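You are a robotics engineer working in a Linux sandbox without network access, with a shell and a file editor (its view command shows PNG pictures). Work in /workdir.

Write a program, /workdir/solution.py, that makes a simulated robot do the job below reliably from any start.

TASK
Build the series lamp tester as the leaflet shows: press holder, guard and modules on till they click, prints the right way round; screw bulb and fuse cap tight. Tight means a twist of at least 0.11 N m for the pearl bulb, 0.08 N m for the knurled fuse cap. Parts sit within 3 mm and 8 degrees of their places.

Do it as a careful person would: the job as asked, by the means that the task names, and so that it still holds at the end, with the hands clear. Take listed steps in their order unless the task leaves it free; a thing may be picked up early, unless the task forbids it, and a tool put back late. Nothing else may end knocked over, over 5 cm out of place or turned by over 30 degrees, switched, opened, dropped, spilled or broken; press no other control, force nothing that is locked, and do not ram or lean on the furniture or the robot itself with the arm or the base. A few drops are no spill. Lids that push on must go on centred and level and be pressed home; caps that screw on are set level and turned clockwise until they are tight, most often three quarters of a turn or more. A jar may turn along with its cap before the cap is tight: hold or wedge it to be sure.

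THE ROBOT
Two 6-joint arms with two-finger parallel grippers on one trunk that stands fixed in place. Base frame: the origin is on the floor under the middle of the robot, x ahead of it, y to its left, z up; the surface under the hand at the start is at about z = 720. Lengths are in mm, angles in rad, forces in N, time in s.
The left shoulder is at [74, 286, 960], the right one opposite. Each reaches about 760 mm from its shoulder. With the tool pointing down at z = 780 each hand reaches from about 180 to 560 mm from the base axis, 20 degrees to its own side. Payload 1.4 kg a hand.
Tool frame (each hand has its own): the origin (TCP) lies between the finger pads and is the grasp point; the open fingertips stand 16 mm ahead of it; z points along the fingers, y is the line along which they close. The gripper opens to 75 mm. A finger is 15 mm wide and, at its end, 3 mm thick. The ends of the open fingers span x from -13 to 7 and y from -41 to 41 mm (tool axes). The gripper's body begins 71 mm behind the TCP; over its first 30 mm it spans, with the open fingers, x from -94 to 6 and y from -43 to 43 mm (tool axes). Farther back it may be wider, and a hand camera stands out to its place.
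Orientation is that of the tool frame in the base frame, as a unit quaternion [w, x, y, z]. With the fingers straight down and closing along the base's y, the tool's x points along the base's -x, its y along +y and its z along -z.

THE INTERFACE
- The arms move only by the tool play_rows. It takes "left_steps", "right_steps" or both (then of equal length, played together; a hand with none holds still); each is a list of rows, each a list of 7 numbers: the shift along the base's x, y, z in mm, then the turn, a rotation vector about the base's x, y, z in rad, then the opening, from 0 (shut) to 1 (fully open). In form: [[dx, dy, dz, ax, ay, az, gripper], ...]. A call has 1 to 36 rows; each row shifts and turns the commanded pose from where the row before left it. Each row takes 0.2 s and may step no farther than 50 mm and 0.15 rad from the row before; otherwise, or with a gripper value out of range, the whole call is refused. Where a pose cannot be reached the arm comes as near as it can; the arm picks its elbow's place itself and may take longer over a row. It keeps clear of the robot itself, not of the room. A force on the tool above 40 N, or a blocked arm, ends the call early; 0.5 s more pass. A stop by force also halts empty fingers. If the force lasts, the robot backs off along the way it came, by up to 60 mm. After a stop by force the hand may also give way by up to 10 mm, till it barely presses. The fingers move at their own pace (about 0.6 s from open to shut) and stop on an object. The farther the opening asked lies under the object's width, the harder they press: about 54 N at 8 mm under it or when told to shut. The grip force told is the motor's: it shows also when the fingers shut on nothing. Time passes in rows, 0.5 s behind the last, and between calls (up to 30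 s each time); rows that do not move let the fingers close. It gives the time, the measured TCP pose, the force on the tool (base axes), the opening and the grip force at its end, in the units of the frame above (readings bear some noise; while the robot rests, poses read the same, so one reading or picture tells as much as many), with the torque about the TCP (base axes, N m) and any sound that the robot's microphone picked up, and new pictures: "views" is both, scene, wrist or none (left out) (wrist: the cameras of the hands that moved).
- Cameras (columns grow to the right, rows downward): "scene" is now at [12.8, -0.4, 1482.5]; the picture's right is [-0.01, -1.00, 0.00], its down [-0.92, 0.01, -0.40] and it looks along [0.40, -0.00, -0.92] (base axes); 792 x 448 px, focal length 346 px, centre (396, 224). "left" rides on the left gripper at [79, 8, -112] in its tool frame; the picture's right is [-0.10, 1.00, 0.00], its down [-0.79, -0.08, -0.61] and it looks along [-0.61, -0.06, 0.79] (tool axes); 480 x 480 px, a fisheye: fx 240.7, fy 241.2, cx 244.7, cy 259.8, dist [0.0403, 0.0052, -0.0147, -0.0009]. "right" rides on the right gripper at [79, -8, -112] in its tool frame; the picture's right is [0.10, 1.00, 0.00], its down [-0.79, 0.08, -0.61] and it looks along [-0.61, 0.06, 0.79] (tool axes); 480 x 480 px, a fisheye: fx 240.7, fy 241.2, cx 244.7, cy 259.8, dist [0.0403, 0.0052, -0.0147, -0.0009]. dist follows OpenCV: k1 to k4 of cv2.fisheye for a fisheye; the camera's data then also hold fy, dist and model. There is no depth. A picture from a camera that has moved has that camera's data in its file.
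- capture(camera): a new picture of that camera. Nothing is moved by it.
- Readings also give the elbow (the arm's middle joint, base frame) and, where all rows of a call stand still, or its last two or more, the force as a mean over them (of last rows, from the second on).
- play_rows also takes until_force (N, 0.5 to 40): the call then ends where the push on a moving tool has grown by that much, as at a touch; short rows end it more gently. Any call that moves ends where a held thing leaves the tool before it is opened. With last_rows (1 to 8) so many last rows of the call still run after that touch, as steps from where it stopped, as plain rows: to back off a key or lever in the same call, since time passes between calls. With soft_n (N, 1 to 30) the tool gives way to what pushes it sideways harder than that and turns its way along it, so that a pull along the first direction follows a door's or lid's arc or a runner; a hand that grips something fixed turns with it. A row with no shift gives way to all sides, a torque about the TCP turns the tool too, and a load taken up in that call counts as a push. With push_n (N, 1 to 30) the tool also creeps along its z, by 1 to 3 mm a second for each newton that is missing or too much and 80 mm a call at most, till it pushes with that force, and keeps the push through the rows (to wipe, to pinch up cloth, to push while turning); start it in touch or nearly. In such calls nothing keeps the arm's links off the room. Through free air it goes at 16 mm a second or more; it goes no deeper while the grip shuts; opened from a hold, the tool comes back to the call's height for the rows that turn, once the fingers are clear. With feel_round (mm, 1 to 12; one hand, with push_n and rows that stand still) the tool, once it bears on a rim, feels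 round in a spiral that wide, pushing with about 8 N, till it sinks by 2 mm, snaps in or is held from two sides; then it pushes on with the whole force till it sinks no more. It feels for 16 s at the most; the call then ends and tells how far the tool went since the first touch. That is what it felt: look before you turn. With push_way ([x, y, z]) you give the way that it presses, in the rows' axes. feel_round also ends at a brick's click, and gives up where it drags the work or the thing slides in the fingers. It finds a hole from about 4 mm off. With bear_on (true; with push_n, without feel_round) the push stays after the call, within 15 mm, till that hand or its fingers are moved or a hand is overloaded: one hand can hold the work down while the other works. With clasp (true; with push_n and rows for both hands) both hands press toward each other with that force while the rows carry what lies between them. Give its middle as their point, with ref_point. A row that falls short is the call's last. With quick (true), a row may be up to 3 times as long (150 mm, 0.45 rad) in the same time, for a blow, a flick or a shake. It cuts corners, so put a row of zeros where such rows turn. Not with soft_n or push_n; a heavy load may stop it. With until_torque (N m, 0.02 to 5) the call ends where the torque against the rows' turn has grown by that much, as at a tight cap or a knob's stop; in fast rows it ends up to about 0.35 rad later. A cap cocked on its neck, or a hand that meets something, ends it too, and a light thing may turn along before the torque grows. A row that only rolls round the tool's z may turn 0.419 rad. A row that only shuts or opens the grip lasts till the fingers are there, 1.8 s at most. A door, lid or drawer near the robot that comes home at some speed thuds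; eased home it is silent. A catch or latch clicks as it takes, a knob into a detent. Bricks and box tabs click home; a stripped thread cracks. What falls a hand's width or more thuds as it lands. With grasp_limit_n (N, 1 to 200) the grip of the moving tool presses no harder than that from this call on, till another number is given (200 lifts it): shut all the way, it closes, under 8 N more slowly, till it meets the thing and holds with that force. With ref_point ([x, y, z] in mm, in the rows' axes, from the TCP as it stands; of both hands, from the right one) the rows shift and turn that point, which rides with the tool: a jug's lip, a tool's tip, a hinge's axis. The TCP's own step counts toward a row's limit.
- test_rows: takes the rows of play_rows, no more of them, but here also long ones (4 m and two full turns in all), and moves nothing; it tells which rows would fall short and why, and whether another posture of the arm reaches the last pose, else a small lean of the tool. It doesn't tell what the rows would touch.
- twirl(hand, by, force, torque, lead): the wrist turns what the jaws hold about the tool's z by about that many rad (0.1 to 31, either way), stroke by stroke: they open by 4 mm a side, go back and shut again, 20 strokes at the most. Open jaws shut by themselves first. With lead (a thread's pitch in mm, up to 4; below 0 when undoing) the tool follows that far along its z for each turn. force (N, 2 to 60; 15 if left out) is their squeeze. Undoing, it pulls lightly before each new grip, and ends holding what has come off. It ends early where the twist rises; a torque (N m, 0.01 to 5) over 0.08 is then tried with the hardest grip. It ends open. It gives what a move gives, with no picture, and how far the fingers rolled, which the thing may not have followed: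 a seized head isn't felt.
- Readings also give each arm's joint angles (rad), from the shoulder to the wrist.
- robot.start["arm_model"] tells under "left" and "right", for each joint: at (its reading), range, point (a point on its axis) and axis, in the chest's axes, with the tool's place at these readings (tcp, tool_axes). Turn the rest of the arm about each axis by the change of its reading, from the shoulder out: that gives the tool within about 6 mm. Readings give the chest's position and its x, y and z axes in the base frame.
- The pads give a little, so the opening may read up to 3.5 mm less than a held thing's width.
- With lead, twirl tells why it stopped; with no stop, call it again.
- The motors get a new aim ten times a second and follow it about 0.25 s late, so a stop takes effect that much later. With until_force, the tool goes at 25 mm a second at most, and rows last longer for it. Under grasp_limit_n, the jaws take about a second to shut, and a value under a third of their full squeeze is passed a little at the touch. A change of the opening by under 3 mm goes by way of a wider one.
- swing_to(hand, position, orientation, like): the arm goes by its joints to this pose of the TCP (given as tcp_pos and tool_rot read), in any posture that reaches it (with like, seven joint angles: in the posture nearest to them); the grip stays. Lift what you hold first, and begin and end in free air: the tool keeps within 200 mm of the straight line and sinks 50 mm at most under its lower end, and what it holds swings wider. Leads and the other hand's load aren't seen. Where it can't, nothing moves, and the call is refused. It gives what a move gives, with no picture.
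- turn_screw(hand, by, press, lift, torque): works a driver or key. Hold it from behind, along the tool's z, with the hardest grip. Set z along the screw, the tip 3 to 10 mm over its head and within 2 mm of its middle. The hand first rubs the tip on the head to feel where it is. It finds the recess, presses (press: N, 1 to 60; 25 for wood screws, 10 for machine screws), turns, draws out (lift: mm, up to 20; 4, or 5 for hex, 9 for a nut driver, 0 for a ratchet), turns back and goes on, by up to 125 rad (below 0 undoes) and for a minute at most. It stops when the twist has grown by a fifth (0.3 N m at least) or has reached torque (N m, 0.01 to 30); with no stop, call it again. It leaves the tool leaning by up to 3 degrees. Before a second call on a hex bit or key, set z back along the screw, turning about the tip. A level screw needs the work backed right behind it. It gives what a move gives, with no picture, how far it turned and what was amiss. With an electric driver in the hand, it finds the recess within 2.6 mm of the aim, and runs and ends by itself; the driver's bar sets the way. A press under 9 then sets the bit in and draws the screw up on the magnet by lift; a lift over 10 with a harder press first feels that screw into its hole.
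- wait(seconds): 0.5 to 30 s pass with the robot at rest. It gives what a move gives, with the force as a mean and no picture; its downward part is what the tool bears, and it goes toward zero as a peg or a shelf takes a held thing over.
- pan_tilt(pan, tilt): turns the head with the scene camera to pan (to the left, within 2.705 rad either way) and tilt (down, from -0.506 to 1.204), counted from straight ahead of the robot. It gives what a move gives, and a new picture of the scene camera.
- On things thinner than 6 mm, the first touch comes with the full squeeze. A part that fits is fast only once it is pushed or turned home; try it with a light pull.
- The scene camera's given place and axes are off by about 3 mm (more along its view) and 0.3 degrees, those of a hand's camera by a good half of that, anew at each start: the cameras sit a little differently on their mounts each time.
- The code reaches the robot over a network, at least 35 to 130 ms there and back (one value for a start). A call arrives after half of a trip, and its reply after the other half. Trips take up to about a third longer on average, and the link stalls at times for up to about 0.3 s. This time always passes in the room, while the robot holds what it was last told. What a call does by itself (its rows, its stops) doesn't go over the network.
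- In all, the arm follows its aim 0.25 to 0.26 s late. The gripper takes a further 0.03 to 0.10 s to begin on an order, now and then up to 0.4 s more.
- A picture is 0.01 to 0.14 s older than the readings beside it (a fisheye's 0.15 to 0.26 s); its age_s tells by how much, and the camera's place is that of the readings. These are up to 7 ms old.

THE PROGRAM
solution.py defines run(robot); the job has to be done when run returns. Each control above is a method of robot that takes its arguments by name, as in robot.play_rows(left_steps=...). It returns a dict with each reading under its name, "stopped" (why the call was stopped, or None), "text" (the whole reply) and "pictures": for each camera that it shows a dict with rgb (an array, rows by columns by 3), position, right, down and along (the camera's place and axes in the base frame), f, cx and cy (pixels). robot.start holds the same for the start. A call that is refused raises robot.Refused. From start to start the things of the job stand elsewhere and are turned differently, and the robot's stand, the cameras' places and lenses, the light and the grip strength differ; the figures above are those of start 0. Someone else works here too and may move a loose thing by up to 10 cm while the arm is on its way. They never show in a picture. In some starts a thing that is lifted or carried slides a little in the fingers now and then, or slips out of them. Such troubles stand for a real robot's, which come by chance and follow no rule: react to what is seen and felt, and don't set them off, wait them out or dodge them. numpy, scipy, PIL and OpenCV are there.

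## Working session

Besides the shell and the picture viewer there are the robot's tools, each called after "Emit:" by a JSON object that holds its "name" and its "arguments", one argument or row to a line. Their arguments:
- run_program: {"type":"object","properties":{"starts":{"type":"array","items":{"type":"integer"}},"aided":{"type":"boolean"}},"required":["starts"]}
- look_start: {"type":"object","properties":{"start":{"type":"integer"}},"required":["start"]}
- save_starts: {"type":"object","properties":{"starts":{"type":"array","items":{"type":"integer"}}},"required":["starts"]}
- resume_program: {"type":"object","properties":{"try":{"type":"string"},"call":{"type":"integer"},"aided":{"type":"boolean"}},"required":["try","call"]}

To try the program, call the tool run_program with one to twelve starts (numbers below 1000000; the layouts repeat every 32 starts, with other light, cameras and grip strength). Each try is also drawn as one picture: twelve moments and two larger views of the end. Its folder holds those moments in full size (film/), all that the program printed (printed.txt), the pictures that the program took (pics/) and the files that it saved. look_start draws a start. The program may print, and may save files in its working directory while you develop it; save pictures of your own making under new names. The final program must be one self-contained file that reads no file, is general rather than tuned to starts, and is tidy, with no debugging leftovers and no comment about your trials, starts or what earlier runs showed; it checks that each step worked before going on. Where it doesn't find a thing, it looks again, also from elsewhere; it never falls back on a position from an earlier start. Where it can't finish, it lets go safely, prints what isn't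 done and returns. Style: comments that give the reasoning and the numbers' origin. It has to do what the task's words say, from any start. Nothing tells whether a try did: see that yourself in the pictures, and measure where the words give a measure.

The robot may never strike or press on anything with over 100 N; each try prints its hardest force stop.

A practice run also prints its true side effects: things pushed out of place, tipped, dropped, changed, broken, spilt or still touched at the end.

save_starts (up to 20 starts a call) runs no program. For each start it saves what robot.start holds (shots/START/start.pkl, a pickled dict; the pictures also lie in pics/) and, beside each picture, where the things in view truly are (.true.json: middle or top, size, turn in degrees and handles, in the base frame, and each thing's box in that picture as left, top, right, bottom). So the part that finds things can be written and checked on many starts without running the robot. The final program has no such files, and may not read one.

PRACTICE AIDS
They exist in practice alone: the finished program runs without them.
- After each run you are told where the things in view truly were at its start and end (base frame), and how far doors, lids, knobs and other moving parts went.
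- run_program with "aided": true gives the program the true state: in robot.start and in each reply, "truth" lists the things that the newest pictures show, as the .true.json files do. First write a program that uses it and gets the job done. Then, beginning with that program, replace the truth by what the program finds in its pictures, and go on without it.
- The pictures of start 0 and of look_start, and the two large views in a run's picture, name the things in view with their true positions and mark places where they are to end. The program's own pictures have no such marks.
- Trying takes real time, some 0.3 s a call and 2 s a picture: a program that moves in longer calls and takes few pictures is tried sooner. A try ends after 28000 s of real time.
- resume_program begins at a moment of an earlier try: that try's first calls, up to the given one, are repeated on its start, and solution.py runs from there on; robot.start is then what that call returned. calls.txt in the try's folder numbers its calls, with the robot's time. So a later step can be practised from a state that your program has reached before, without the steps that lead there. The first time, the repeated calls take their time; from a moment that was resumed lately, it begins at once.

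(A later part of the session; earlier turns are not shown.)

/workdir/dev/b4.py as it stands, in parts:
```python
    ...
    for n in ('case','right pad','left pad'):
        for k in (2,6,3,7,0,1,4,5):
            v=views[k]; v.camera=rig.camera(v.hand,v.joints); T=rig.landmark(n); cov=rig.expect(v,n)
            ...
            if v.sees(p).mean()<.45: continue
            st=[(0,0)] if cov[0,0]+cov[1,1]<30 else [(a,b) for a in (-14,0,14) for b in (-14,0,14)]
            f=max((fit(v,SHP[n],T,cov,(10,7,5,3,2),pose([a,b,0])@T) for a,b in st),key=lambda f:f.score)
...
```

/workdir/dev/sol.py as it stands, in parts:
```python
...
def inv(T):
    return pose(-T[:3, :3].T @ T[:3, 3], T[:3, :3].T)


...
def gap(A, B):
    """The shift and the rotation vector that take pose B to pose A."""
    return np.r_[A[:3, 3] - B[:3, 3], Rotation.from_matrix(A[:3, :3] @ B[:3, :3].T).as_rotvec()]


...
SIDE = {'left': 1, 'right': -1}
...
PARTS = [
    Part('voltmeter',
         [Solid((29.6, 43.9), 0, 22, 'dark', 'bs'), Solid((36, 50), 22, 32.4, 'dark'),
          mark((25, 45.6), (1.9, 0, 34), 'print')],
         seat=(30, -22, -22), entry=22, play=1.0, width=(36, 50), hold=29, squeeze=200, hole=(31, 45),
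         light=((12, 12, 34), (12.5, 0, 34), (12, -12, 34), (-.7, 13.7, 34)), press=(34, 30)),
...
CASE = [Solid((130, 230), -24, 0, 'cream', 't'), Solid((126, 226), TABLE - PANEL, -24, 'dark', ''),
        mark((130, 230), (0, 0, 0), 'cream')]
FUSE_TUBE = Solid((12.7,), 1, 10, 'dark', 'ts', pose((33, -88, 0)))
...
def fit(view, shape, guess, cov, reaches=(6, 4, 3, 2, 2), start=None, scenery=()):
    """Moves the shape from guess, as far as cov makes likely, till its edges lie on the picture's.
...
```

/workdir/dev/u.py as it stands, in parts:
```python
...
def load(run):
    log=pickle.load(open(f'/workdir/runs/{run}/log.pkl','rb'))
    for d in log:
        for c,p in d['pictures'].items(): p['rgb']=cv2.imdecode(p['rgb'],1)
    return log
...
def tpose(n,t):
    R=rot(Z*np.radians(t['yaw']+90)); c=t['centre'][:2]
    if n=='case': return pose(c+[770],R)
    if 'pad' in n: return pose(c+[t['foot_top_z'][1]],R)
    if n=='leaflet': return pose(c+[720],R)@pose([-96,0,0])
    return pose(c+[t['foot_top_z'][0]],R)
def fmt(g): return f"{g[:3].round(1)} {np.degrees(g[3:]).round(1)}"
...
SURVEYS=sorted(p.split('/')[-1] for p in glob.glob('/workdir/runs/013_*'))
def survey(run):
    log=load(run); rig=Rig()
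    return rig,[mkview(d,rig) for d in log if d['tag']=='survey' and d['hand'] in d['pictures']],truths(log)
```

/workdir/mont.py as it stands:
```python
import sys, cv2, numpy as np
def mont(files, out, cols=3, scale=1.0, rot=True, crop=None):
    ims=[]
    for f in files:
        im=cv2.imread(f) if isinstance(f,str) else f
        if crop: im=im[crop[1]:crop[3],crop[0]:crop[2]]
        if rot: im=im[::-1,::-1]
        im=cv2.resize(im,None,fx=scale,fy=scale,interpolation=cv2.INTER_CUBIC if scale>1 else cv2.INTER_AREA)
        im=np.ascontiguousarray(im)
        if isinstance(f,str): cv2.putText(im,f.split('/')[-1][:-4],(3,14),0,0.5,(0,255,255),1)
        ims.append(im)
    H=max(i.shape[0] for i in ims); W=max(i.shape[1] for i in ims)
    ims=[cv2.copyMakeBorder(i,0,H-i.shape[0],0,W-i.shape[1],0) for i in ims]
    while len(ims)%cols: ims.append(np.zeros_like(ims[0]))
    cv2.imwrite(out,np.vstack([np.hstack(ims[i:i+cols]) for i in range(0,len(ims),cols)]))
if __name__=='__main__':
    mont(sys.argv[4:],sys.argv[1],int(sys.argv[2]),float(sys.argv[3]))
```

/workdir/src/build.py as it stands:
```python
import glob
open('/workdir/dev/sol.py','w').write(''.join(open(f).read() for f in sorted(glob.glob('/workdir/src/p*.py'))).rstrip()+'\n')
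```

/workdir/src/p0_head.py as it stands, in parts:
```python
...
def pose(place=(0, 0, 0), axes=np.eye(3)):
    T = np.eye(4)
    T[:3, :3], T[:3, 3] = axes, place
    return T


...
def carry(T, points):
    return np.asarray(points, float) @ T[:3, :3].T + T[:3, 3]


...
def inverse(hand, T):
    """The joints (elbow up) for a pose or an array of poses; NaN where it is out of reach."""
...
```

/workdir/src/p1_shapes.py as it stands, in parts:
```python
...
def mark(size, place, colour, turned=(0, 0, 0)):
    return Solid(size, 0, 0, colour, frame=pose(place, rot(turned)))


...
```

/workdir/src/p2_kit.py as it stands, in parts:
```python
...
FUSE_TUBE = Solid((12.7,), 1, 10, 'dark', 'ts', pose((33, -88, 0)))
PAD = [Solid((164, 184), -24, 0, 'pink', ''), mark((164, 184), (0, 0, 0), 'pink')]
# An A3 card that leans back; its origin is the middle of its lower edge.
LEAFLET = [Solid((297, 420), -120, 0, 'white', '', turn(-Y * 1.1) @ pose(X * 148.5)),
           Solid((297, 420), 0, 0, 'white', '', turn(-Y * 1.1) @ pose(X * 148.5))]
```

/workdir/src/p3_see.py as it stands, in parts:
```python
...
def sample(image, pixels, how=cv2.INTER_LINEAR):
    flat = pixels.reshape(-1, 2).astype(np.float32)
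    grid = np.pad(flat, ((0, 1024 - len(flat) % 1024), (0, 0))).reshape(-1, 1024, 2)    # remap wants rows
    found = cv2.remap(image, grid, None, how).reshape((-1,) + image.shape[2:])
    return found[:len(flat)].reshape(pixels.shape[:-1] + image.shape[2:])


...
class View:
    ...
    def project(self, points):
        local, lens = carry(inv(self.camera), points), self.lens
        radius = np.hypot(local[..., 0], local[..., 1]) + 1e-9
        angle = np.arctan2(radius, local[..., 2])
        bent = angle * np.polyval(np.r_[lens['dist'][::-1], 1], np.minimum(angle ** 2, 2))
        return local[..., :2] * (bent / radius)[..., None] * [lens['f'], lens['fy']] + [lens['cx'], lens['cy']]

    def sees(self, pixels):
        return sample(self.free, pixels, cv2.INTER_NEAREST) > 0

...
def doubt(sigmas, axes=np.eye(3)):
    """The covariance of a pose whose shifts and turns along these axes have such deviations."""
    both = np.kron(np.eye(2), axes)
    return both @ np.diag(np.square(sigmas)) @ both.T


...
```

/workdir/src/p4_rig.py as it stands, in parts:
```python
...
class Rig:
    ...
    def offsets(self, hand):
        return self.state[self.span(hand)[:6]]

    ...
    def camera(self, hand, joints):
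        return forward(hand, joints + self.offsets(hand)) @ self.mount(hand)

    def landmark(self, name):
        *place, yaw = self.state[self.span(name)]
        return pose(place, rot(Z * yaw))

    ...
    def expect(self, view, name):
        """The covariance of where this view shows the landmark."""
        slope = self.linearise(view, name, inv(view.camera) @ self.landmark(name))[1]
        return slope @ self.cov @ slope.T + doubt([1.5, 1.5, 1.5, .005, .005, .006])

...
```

View /workdir/v/a.png

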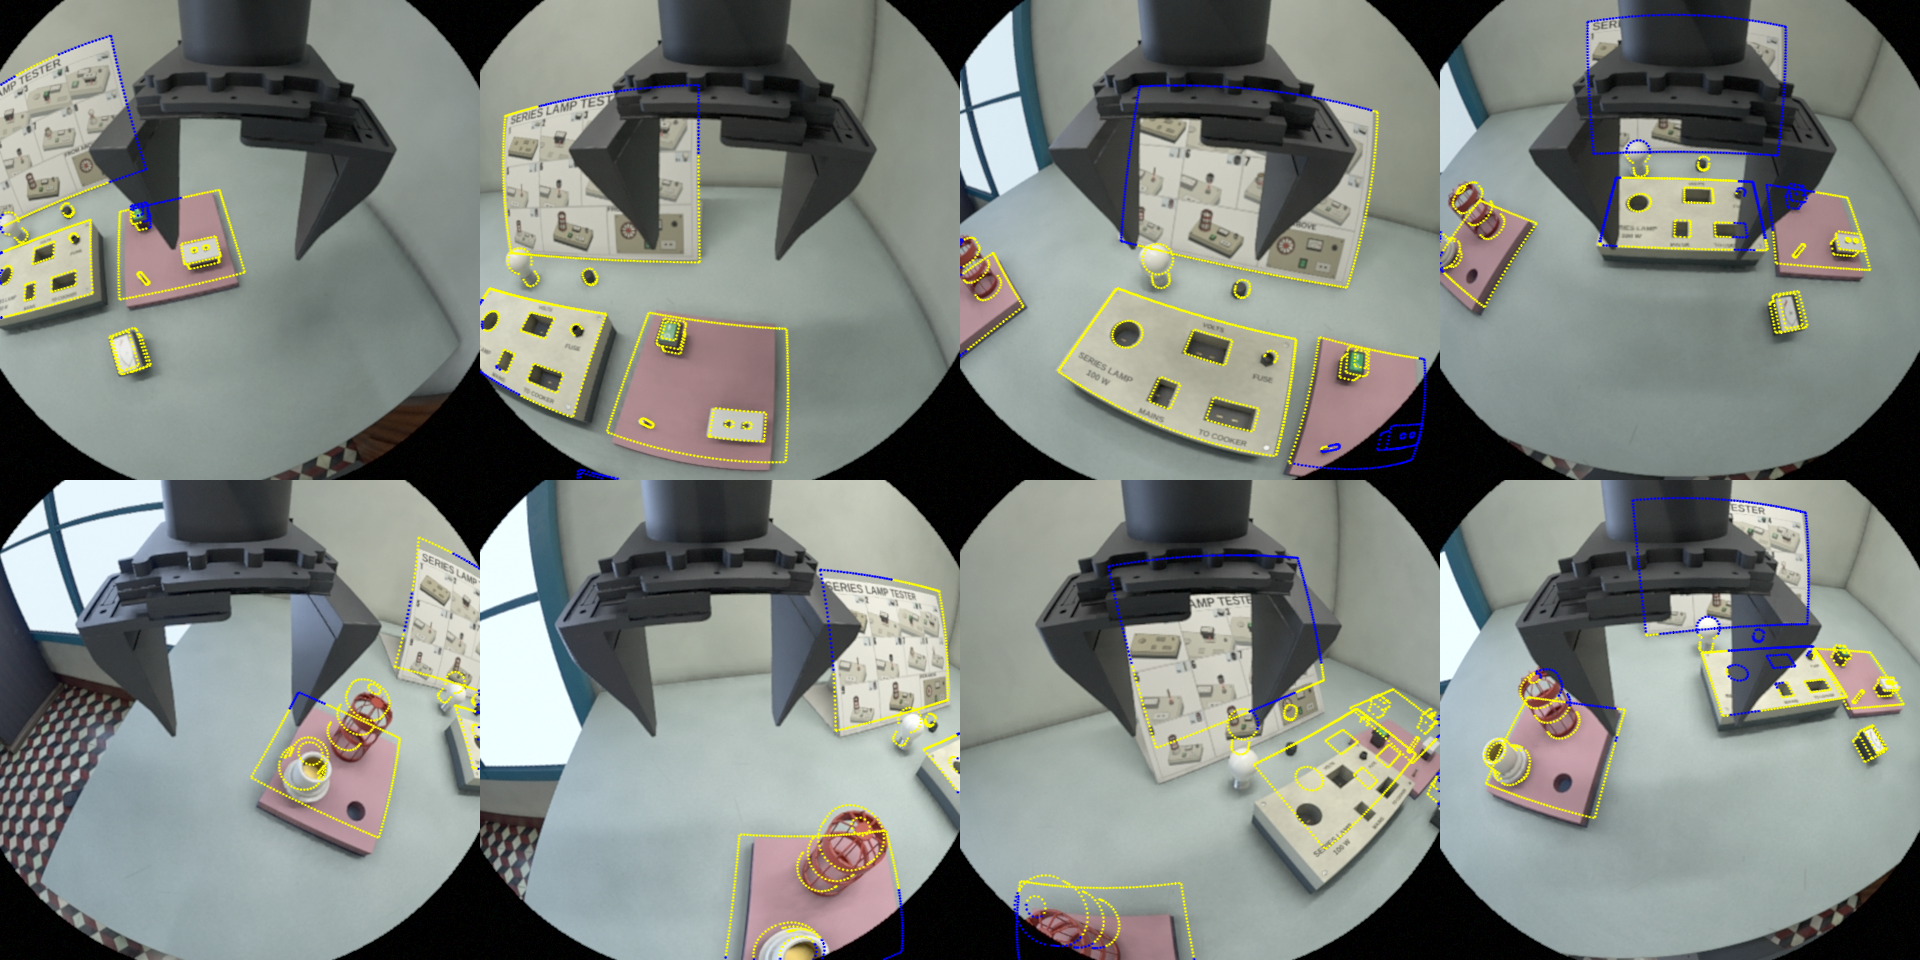

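```bash
cd /workdir/src; sed -i 's/(164, 184)/(184, 164)/g' p2_kit.py; python3 build.py; cd ../dev; sed -i 's/for k in (2,6,3,7,0,1,4,5)/for k in (3,7,2,6,0,1,4,5,3,7,2,6)/; s/in (-14,0,14) for b in (-14,0,14)/in (-28,-14,0,14,28) for b in (-28,-14,0,14,28)/' b4.py; python3 b4.py | cut -c1-260
cat > b5.py <<'E'
from u import *
rigs=pickle.load(open('rigs.pkl','rb')); S={}
PTS={'panel':('case',[(x,y,0) for x in (-55,0,58) for y in (-100,30,100)]),'lpad':('left pad',[(-80,-70,0),(80,70,0),(70,-70,0)]),'rpad':('right pad',[(0,0,0),(0,60,0),(-80,0,0)]),
'dial':('voltmeter',[(10,15,34),(-6,-10,34),(10,-15,34)]),'vbody':('voltmeter',[(-15,0,12),(-15,10,12)]),'rocker':('switch',[(3,4,33.7),(3,-4,33.7)]),'plate':('outlet',[(8,0,31),(-8,0,31),(0,19,31)]),
'fuse':('fuse',[(0,0,20)]),'cap':('fuse cap',[(0,0,12)]),'holder':('lamp holder',[(0,0,20),(0,0,30)]),'bulb':('bulb',[(0,0,52),(0,10,52),(0,-10,52),(0,0,35)]),'thread':('bulb',[(0,0,8)]),'guard':('guard',[(0,0,101)])}
for run in SURVEYS:
    _,views,tr=survey(run); rig=rigs[run]
    G=np.stack(np.meshgrid(np.arange(250,700,15),np.arange(-480,480,15),[720.]),-1).reshape(-1,3)
    clear=np.ones(len(G),bool)
    for n,t in tr.items(): clear&=np.linalg.norm(G[:,:2]-t['centre'][:2],axis=1)>{'case':170,'leaflet':260}.get(n,150 if 'pad' in n else 70)
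    for h in SIDE:
        vs=[v for v in views if v.hand==h]; pool=[]
        for v in vs:
            v.camera=rig.camera(v.hand,v.joints); v.L=np.log(v.rgb+6); px=v.project(G); pool.append(sample(v.L,px)[v.sees(px)])
        t=np.median(np.vstack(pool),0)
        for v in vs:
            L=v.L-t; lab=np.stack([L.mean(2),L[...,0]-L[...,1],L[...,2]-L[...,1]],-1)
            def add(k,P):
                px=v.project(P); m=v.sees(px)&(np.linalg.norm(P-v.camera[:3,3],axis=1)<(450 if k in('table','panel','lpad','rpad','leaflet') else 360)); S.setdefault(k,[]).append(sample(lab,px)[m])
            add('table',G[clear])
            for k,(n,P) in PTS.items(): add(k,carry(tpose(n,tr[n]),P))
            if 'leaflet' in tr: add('leaflet',carry(tpose('leaflet',tr['leaflet'])@LEAFLET[1].frame,[(x,y,0) for x in (-143,-100,0) for y in (-200,-100,0,100,200)]))
for k,a in S.items():
    a=np.vstack(a); print(f'{k:8s}{len(a):6d}',*[f'{c} {np.percentile(a[:,i],[2,10,50,90,98])}' for i,c in enumerate('lab')])
E
python3 b5.py
```

```text
013_start0 c3:0.98 c7:1.00 c2:0.98 c6:0.97 c3:0.99 c7:1.00 c2:0.98 c6:0.97 r3:0.82 r7:0.76 r2:1.00 r6:0.95 r0:0.92 r1:1.00 r3:0.81 r7:0.61 r2:1.00 r6:0.95 l3:0.83 l7:0.84 l4:0.82 l5:0.85 l3:0.83 l7:0.84 5.0
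013_start10 c3:0.99 c7:0.99 c2:0.99 c6:0.91 c3:1.00 c7:1.00 c2:0.99 c6:0.91 r3:0.92 r7:0.83 r2:0.92 r6:0.94 r0:0.93 r1:1.00 r3:0.93 r7:0.82 r2:0.92 r6:0.94 l3:0.65 l7:0.72 l2:0.92 l6:0.81 l4:1.00 l5:0.96 l3:0.65 l7:0.72 l2:0.92 l6:0.82 5.2
013_start11 c3:1.00 c7:1.00 c2:0.99 c6:0.95 c1:0.99 c4:1.00 c5:1.00 c3:1.00 c7:1.00 c2:0.99 c6:0.95 r3:0.91 r7:0.92 r2:0.95 r6:0.94 r0:0.89 r1:0.95 r3:0.91 r7:0.92 r2:0.95 r6:0.91 l3:0.83 l7:0.82 l2:0.88 l6:0.86 l4:1.00 l5:0.87 l3:0.84 l7:0.82 l2:0.87 l6:0.86 
013_start13 c3:1.00 c7:1.00 c2:0.99 c6:1.00 c0:1.00 c1:1.00 c3:1.00 c7:1.00 c2:0.99 c6:1.00 r3:0.82 r7:0.70 r2:0.80 r6:0.71 r0:0.91 r1:1.00 r3:0.86 r7:0.71 r2:0.82 r6:0.69 l3:0.69 l7:0.97 l2:0.66 l6:0.88 l4:0.87 l5:0.91 l3:0.69 l7:0.96 l2:0.66 l6:0.90 5.1
013_start14 c3:1.00 c7:1.00 c2:0.99 c6:1.00 c3:1.00 c7:1.00 c2:0.99 c6:1.00 r3:0.95 r7:0.96 r2:1.00 r6:1.00 r0:0.96 r1:0.94 r3:0.95 r7:0.96 r2:1.00 r6:1.00 l7:0.79 l4:0.93 l7:0.80 4.9
013_start16 c3:1.00 c7:0.99 c2:0.32 c6:0.99 c0:0.45 c3:1.00 c7:1.00 c2:0.30 c6:0.99 r3:0.91 r7:0.74 r6:0.88 r0:0.10 r1:0.04 r3:0.91 r7:0.73 r6:0.86 l3:0.75 l7:0.75 l4:0.77 l5:0.82 l3:0.74 l7:0.75 4.7
013_start24 c3:1.00 c7:1.00 c2:0.99 c6:1.00 c3:1.00 c7:0.99 c2:0.99 c6:1.00 r3:0.98 r7:0.97 r2:1.00 r6:0.75 r0:0.96 r1:0.93 r3:0.98 r7:0.96 r2:1.00 r6:0.75 l7:0.68 l4:0.97 l5:0.86 l7:0.65 5.1
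013_start25 c3:1.00 c7:1.00 c2:0.99 c6:0.15 c0:0.99 c3:1.00 c7:1.00 c2:0.99 c6:0.15 r3:0.94 r7:0.93 r2:0.98 r6:0.00 r0:0.97 r1:1.00 r3:0.91 r7:0.91 r2:0.99 r6:0.00 l3:0.83 l7:0.84 l4:0.78 l3:0.83 l7:0.85 4.9
013_start27 c3:1.00 c7:1.00 c2:0.99 c6:0.19 c0:1.00 c1:0.99 c3:1.00 c7:1.00 c2:0.99 c6:0.17 r3:0.88 r7:0.80 r2:0.97 r6:0.07 r0:0.99 r1:1.00 r3:0.88 r7:0.81 r2:0.87 r6:0.07 l3:0.71 l7:0.76 l2:1.00 l4:0.71 l5:0.71 l3:0.72 l7:0.75 l2:1.00 5.1
{'name': 'lamp tester leaflet', 'centre': [811.0, -100.0, 853.0], 'size': [420.0, 193.0, 265.0], 'yaw': -88.0, 'tilt': 0, 'foot_top_z': [720.0, 985.0]} {'name': 'lamp parts pad', 'centre': [443.0, 264.0, 732.0], 'size': [164.0, 184.0, 24.0], 'yaw': -106.0, 'ti
013_start7 c3:1.00 c7:1.00 c2:0.99 c6:0.93 c3:1.00 c7:1.00 c2:0.99 c6:0.94 r3:0.90 r7:0.82 r2:1.00 r6:0.95 r0:0.93 r1:1.00 r3:0.90 r7:0.84 r2:1.00 r6:0.95 l3:0.69 l7:0.62 l2:0.69 l4:0.99 l5:0.93 l3:0.68 l7:0.63 l2:0.69 5.8
013_start8 c3:1.00 c7:1.00 c2:1.00 c6:0.99 c0:1.00 c1:0.99 c3:1.00 c7:1.00 c2:1.00 c6:0.99 r3:0.96 r7:0.73 r6:0.54 r0:1.00 r1:1.00 r3:0.96 r7:0.73 r6:0.54 l3:0.71 l7:0.75 l4:0.87 l3:0.70 l7:0.76 7.0
013_start9 c2:1.00 c6:0.47 c0:0.98 c1:1.00 c2:1.00 c6:0.48 r3:0.78 r7:0.76 r2:0.67 r6:0.01 r1:0.85 r3:0.79 r7:0.65 r2:0.66 r6:0.01 l3:0.69 l7:0.82 l2:0.69 l6:0.23 l4:0.86 l5:0.87 l3:0.69 l7:0.82 l2:0.70 l6:0.22 7.7
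table    20171 l [-0.32 -0.19 -0.    0.14  0.21] a [-0.12 -0.1  -0.07 -0.03 -0.01] b [-0.03 -0.02  0.    0.04  0.05]
panel      463 l [-0.15  0.09  0.28  0.38  0.43] a [-0.02  0.01  0.04  0.07  0.1 ] b [-0.14 -0.12 -0.1  -0.07 -0.01]
lpad       106 l [-0.92 -0.33 -0.02  0.12  0.15] a [-0.02  0.28  0.32  0.38  0.96] b [-0.06  0.03  0.1   0.11  0.13]
rpad       116 l [-0.29 -0.19 -0.06  0.05  0.12] a [0.29 0.31 0.33 0.35 0.36] b [0.05 0.06 0.08 0.09 0.1 ]
dial        55 l [-0.83 -0.11  0.31  0.54  0.58] a [-0.01 -0.    0.01  0.05  0.34] b [-0.03 -0.03  0.    0.04  0.09]
vbody       24 l [-1.73 -1.67 -0.92  0.31  0.46] a [-0.09 -0.07  0.02  0.34  0.34] b [-0.03 -0.02  0.04  0.11  0.13]
rocker      45 l [-0.6  -0.46 -0.22  0.09  0.5 ] a [-1.09 -0.82 -0.54 -0.03  0.33] b [-0.63 -0.52 -0.37 -0.03  0.08]
plate       66 l [0.01 0.17 0.37 0.49 0.55] a [-0.04 -0.    0.02  0.03  0.07] b [-0.02 -0.01  0.    0.02  0.03]
fuse        19 l [-1.07 -0.91 -0.37  0.09  0.44] a [0.04 0.07 0.25 0.36 0.38] b [-0.17 -0.15 -0.02  0.05  0.09]
cap         22 l [-1.42 -1.07 -0.75 -0.51 -0.2 ] a [-0.04 -0.01  0.01  0.04  0.04] b [-0.07  0.    0.02  0.04  0.05]
holder      42 l [-0.77 -0.47  0.09  0.33  0.43] a [-0.01  0.    0.08  0.18  0.22] b [-0.68 -0.65 -0.15  0.    0.06]
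bulb        83 l [-0.47  0.04  0.32  0.49  0.54] a [-0.05 -0.03  0.02  0.06  0.09] b [-0.18 -0.07 -0.02  0.03  0.07]
thread      12 l [-0.24 -0.23  0.09  0.32  0.42] a [-0.06 -0.04  0.01  0.04  0.06] b [-0.07 -0.07 -0.04  0.01  0.04]
guard       23 l [-0.84 -0.69 -0.42 -0.07  0.11] a [0.05 0.56 0.82 1.03 1.06] b [-0.18 -0.17 -0.05  0.1   0.12]
leaflet    237 l [-0.56 -0.25  0.11  0.27  0.35] a [-0.06 -0.02  0.03  0.08  0.15] b [-0.19 -0.14 -0.04 -0.02 -0.01]
```

```bash
cd /workdir/dev; cat > b6.py <<'E'
from u import *
case=CASE+[FUSE_TUBE]+[mark(p.hole,p.seat[:2]+(0,),'dark') for p in PARTS if p.hole]
rigs=pickle.load(open('rigs.pkl','rb'))
for run,k in (('013_start27',6),('013_start25',6),('013_start16',2),('013_start9',6)):
    _,views,tr=survey(run); rig=rigs[run]; v=views[k]; v.camera=rig.camera(v.hand,v.joints); T=rig.landmark('case')
    print(run,np.sqrt(np.diag(rig.expect(v,'case')))*[1,1,1,57,57,57],np.degrees(rig.offsets(v.hand)))
    f=max((fit(v,case,T,doubt([40,40,40,.1,.1,.1]),(10,7,5,3,2),pose([a,b,0])@T) for a in range(-60,61,15) for b in range(-60,61,15)),key=lambda f:f.score)
    print(f.score,fmt(gap(f.pose,T)), 'camera err',fmt(gap(T@inv(f.pose)@v.camera,v.camera)))
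    log=load(run); d=[d for d in log if d['tag']=='survey' and d['hand'] in d['pictures']][k]
    print(d['text'][:300].replace('\n',' ; '),d['pictures'][v.hand]['age_s'], (inverse(v.hand,d['cmd'])-v.joints)*1000,v.joints)
    print([ (views[i].joints).round(2) for i in range(8) if views[i].hand==v.hand])
E
python3 b6.py
```

```text
013_start27 [1.6  1.65 1.63 0.29 0.29 0.36] [-1.2  -0.61  0.92 -1.77 -1.08 -1.89]
1.0 [-28.9  11.1 -36.1] [ 1.8  6.6 -0.2] camera err [-2.  -3.3 21.8] [-1.8 -6.6  0.2]
time_s: 21.9 ; left_tcp_pos: [538.4, 111.2, 916.7] ; left_tool_rot: [0.131, 0.146, 0.98, -0.017] ; left_wrist_force: [4.3, -2.9, 0.2] ; left_ft_torque: [0.0, 0.03, -0.01] ; left_grip_width: 74.9 ; left_grip_force: 0.1 ; left_joint angles: [0.379, 1.091, 0.0, 0.405, 1.381, 1.597, 0.079] ; left_elbow: [297.8, 205.2,  0.198 [ -4.28 -36.63  36.12 -22.83   4.67   3.09] [-0.38  1.09 -1.17 -0.19  0.03  0.08]
[array([ 0.3 ,  0.37,  0.02, -0.38,  0.  ,  0.1 ]), array([ 0.1 ,  0.82, -0.71, -0.4 , -0.03, -0.1 ]), array([-0.38,  1.09, -1.17, -0.19,  0.03,  0.08]), array([-0.53,  0.54, -0.24, -0.29,  0.01,  0.54])]
013_start25 [1.62 1.92 1.77 0.29 0.29 0.36] [-0.53  0.25  0.37 -2.7  -0.36  3.51]
1.0 [-18.8   9.2 -23.4] [1.6 4.1 0.1] camera err [ 1.7 -2.2 16.9] [-1.6 -4.1 -0.1]
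time_s: 23.1 ; left_tcp_pos: [536.1, 111.7, 919.7] ; left_tool_rot: [0.131, 0.147, 0.98, -0.017] ; left_wrist_force: [-0.5, 0.5, -0.5] ; left_ft_torque: [0.04, 0.05, -0.03] ; left_grip_width: 75.1 ; left_grip_force: 0.0 ; left_joint angles: [0.379, 1.066, 0.0, 0.438, 1.372, 1.597, 0.077] ; left_elbow: [293.9, 206.9 0.234 [-3.44 -9.92 -3.96 -9.49  4.71  4.24] [-0.38  1.06 -1.13 -0.2   0.03  0.08]
[array([ 0.3 ,  0.38,  0.  , -0.37, -0.  ,  0.1 ]), array([ 0.1 ,  0.81, -0.69, -0.41, -0.03, -0.1 ]), array([-0.38,  1.06, -1.13, -0.2 ,  0.03,  0.08]), array([-0.54,  0.55, -0.24, -0.29,  0.  ,  0.54])]
013_start16 [1.65 2.1  1.84 0.3  0.3  0.36] [-0.89  1.22 -4.86  3.33 -0.93 -1.64]
0.9935587761674718 [38.4 10.2 27.6] [ 2.5 -6.8 -0. ] camera err [-10.8  -0.1 -19.6] [-2.5  6.8  0. ]
time_s: 9.9 ; left_tcp_pos: [299.2, 400.6, 949.5] ; left_tool_rot: [-0.001, 0.001, 1.0, 0.001] ; left_wrist_force: [2.4, -0.1, -0.1] ; left_ft_torque: [0.04, 0.02, 0.05] ; left_grip_width: 75.0 ; left_grip_force: 0.1 ; left_joint angles: [-0.34, 0.117, 0.0, 1.824, 1.203, 1.573, -0.342] ; left_elbow: [107.9, 317.1,  0.201 [  4.05  30.06 -39.74  37.73 -12.33  -9.54] [ 0.38  1.02 -1.09 -0.25 -0.02 -0.07]
[array([-0.3 ,  0.37,  0.01, -0.39,  0.  , -0.1 ]), array([-0.1 ,  0.82, -0.72, -0.4 ,  0.03,  0.09]), array([ 0.38,  1.02, -1.09, -0.25, -0.02, -0.07]), array([ 0.53,  0.56, -0.28, -0.27,  0.01, -0.53])]
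013_start9 [1.68 1.7  1.67 0.29 0.3  0.37] [-0.75 -0.89  0.92 -2.47  1.77 -1.38]
0.9818181818181818 [-17.2   6.6 -35.1] [2.2 4.3 0.3] camera err [-1.1  4.4  9.2] [-2.2 -4.3 -0.3]
time_s: 23.8 ; left_tcp_pos: [537.8, 112.6, 920.3] ; left_tool_rot: [0.13, 0.147, 0.98, -0.015] ; left_wrist_force: [-0.9, 1.0, 0.5] ; left_ft_torque: [0.03, 0.0, 0.01] ; left_grip_width: 74.8 ; left_grip_force: 0.0 ; left_joint angles: [0.375, 1.105, 0.0, 0.363, 1.412, 1.599, 0.075] ; left_elbow: [297.0, 208.1, 10 0.164 [ -5.15 -61.12 100.18 -65.21   1.73   6.31] [-0.38  1.12 -1.23 -0.15  0.03  0.08]
[array([ 0.3 ,  0.37,  0.01, -0.38, -0.01,  0.1 ]), array([ 0.11,  0.82, -0.71, -0.4 , -0.03, -0.1 ]), array([-0.38,  1.12, -1.23, -0.15,  0.03,  0.08]), array([-0.54,  0.55, -0.24, -0.3 ,  0.01,  0.54])]
```

```bash
cd /workdir/dev; cat > b7.py <<'E'
from u import *
log=load('012_start2')
for d in log[-3:]:
    print(d['tag'],d['stopped'],d['left_tcp_pos'],d['left_grip_width'],[t for t in d.get('truth') or [] if 'holder' in t['name']]); print(d['text'][-400:])
mont([d['pictures']['left']['rgb'][...,::-1] for d in log if 'left' in d['pictures']][-2:],'/workdir/v/a.png',2,1.5)
E
python3 b7.py; tail -5 ../runs/012_start2/printed.txt; ls ../runs/012_start2; cat ../runs/011_start2/printed.txt | grep -E "push|snap|pull|relax" | cut -c1-230
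```

```text
 stopped in row 9 (left hand): the held thing left the tool; the commanded pose is now the measured one [433.2, 240.5, 867.3] 0.0 [{'name': 'lamp holder', 'centre': [403.0, 283.0, 750.0], 'size': [58.0, 58.0, 58.0], 'yaw': 89.0, 'tilt': 118, 'foot_top_z': [708.0, 793.0]}]
: 75.2
right_grip_force: 0.0
right_joint angles: [-0.342, 0.131, 0.0, 1.894, 1.119, 1.574, -0.337]
right_elbow: [110.1, -318.4, 1222.1]
left joints allow a turn about the tool's z of: [2.269, -1.92]
chest position: [0.1, -0.0, 960.0]
chest axes: [[1.0, 0.0, 0.0], [0.0, 1.0, 0.0], [0.0, 0.0, 1.0]]
stopped in row 9 (left hand): the held thing left the tool; the commanded pose is now the measured one
 None [471.0, 127.5, 834.3] 0.0 [{'name': 'lamp holder', 'centre': [403.0, 283.0, 750.0], 'size': [58.0, 58.0, 58.0], 'yaw': 89.0, 'tilt': 118, 'foot_top_z': [708.0, 793.0]}]
 1.0, -0.001]
right_wrist_force: [0.9, 1.0, -1.0]
right_ft_torque: [0.02, 0.01, -0.03]
right_grip_width: 75.2
right_grip_force: 0.2
right_joint angles: [-0.34, 0.131, 0.0, 1.894, 1.119, 1.574, -0.337]
right_elbow: [110.1, -318.4, 1222.1]
left joints allow a turn about the tool's z of: [2.443, -1.571]
chest position: [0.1, -0.0, 960.0]
chest axes: [[1.0, 0.0, 0.0], [0.0, 1.0, 0.0], [0.0, 0.0, 1.0]]
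hover None [473.7, 125.0, 828.8] 0.0 [{'name': 'lamp holder', 'centre': [403.0, 283.0, 750.0], 'size': [58.0, 58.0, 58.0], 'yaw': 89.0, 'tilt': 118, 'foot_top_z': [708.0, 793.0]}]
 1.0, -0.001]
right_wrist_force: [-0.6, 0.0, 0.4]
right_ft_torque: [0.0, -0.01, -0.01]
right_grip_width: 75.2
right_grip_force: 0.1
right_joint angles: [-0.34, 0.131, 0.0, 1.894, 1.119, 1.574, -0.337]
right_elbow: [110.1, -318.4, 1222.1]
left joints allow a turn about the tool's z of: [2.443, -1.571]
chest position: [0.1, -0.0, 960.0]
chest axes: [[1.0, 0.0, 0.0], [0.0, 1.0, 0.0], [0.0, 0.0, 1.0]]
                                          ~~^^^^^^^^
  File "/workdir/dev/k.py", line 23, in fk
    R=R@rot(AX[i]*q[i]); p=p+R@LINK[i]
                  ~^^^
TypeError: 'NoneType' object is not subscriptable
calls.txt
film
film.png
log.pkl
pics
printed.txt
solution.py
  push6 t=42.9 tcp [473.3, 123.3, 804.3] F [1.0, -0.7, 2.5] M [-0.01, -0.02, -0.02] w 38.7 | lamp h [12. 68.] z 782.0 [753.0, 812.0] yaw -70.0 tilt 1 case [465.0, 50.0] -90.0
   [23 push] None ['heard: snap']
  push12 t=44.7 tcp [472.9, 123.5, 802.5] F [1.1, -1.6, 10.6] M [0.02, -0.05, 0.1] w 38.7 | lamp h [12. 68.] z 781.0 [752.0, 810.0] yaw -70.0 tilt 0 case [465.0, 50.0] -90.0
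  push18 t=46.5 tcp [472.6, 124.0, 802.0] F [0.1, -1.0, 17.0] M [0.11, -0.08, 0.12] w 38.7 | lamp h [12. 68.] z 781.0 [752.0, 810.0] yaw -70.0 tilt 0 case [465.0, 50.0] -90.0
  push24 t=48.4 tcp [472.0, 125.0, 801.5] F [-0.1, -0.2, 21.6] M [0.11, -0.17, 0.14] w 38.7 | lamp h [12. 68.] z 781.0 [752.0, 810.0] yaw -70.0 tilt 0 case [465.0, 50.0] -90.0
  push30 t=50.2 tcp [469.5, 126.1, 799.0] F [-1.2, -0.9, 26.7] M [0.13, -0.25, 0.08] w 38.7 | lamp h [12. 68.] z 781.0 [752.0, 810.0] yaw -70.0 tilt 0 case [465.0, 50.0] -90.0
  push35 t=52.0 tcp [467.7, 127.1, 794.7] F [-0.9, -1.6, 31.1] M [0.03, -0.3, 0.17] w 38.5 | lamp h [12. 68.] z 781.0 [752.0, 810.0] yaw -70.0 tilt 0 case [465.0, 50.0] -90.0
  relaxed t=53.8 tcp [473.3, 123.1, 802.2] F [-0.2, -1.0, 1.3] M [0.16, -0.14, 0.11] w 38.5 | lamp h [12. 68.] z 781.0 [752.0, 810.0] yaw -70.0 tilt 0 case [465.0, 50.0] -90.0
  pull t=55.6 tcp [473.8, 122.5, 802.7] F [0.1, -0.5, -7.0] M [0.18, -0.06, 0.1] w 38.5 | lamp h [12. 68.] z 781.0 [752.0, 810.0] yaw -70.0 tilt 0 case [465.0, 50.0] -90.0
   [61 push] None ['heard: snap']
  push6 t=112.6 tcp [471.2, 123.3, 854.2] F [1.8, -0.6, 5.3] M [0.0, -0.12, 0.08] w 52.1 | bulb g [12. 68.] z 826.0 [775.0, 876.0] yaw -71.0 tilt 0 case [465.0, 50.0] -90.0
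  push12 t=114.4 tcp [470.7, 123.9, 853.5] F [-1.2, 0.7, 10.1] M [0.05, -0.11, 0.05] w 52.1 | bulb g [12. 68.] z 826.0 [775.0, 876.0] yaw -71.0 tilt 0 case [465.0, 50.0] -90.0
  push18 t=116.2 tcp [470.4, 124.1, 853.1] F [0.3, 0.9, 18.2] M [-0.06, -0.18, 0.07] w 52.0 | bulb g [12. 68.] z 826.0 [775.0, 876.0] yaw -71.0 tilt 0 case [465.0, 50.0] -90.0
  push24 t=118.0 tcp [469.5, 124.1, 851.4] F [-0.2, -0.6, 22.3] M [-0.03, -0.25, 0.1] w 52.0 | bulb g [12. 68.] z 826.0 [775.0, 876.0] yaw -71.0 tilt 0 case [465.0, 50.0] -90.0
  push30 t=119.8 tcp [468.0, 125.5, 837.5] F [-0.5, 0.1, 22.9] M [0.0, -0.29, 0.1] w 51.8 | bulb g [12. 68.] z 826.0 [775.0, 876.0] yaw -71.0 tilt 0 case [465.0, 50.0] -90.0
  push35 t=121.6 tcp [466.6, 126.7, 818.1] F [-0.4, -0.6, 26.6] M [-0.02, -0.28, 0.1] w 51.9 | bulb g [12. 68.] z 826.0 [775.0, 876.0] yaw -71.0 tilt 0 case [465.0, 50.0] -90.0
  relaxed t=123.4 tcp [471.9, 122.8, 824.1] F [0.1, 0.6, 1.0] M [-0.04, -0.14, 0.0] w 52.0 | bulb g [12. 68.] z 826.0 [775.0, 876.0] yaw -70.0 tilt 0 case [465.0, 50.0] -90.0
  pull t=125.4 tcp [471.8, 121.9, 824.2] F [1.7, 0.5, -4.5] M [-0.01, -0.06, -0.02] w 52.0 | bulb g [12. 68.] z 826.0 [775.0, 876.0] yaw -71.0 tilt 0 case [465.0, 50.0] -90.0
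```

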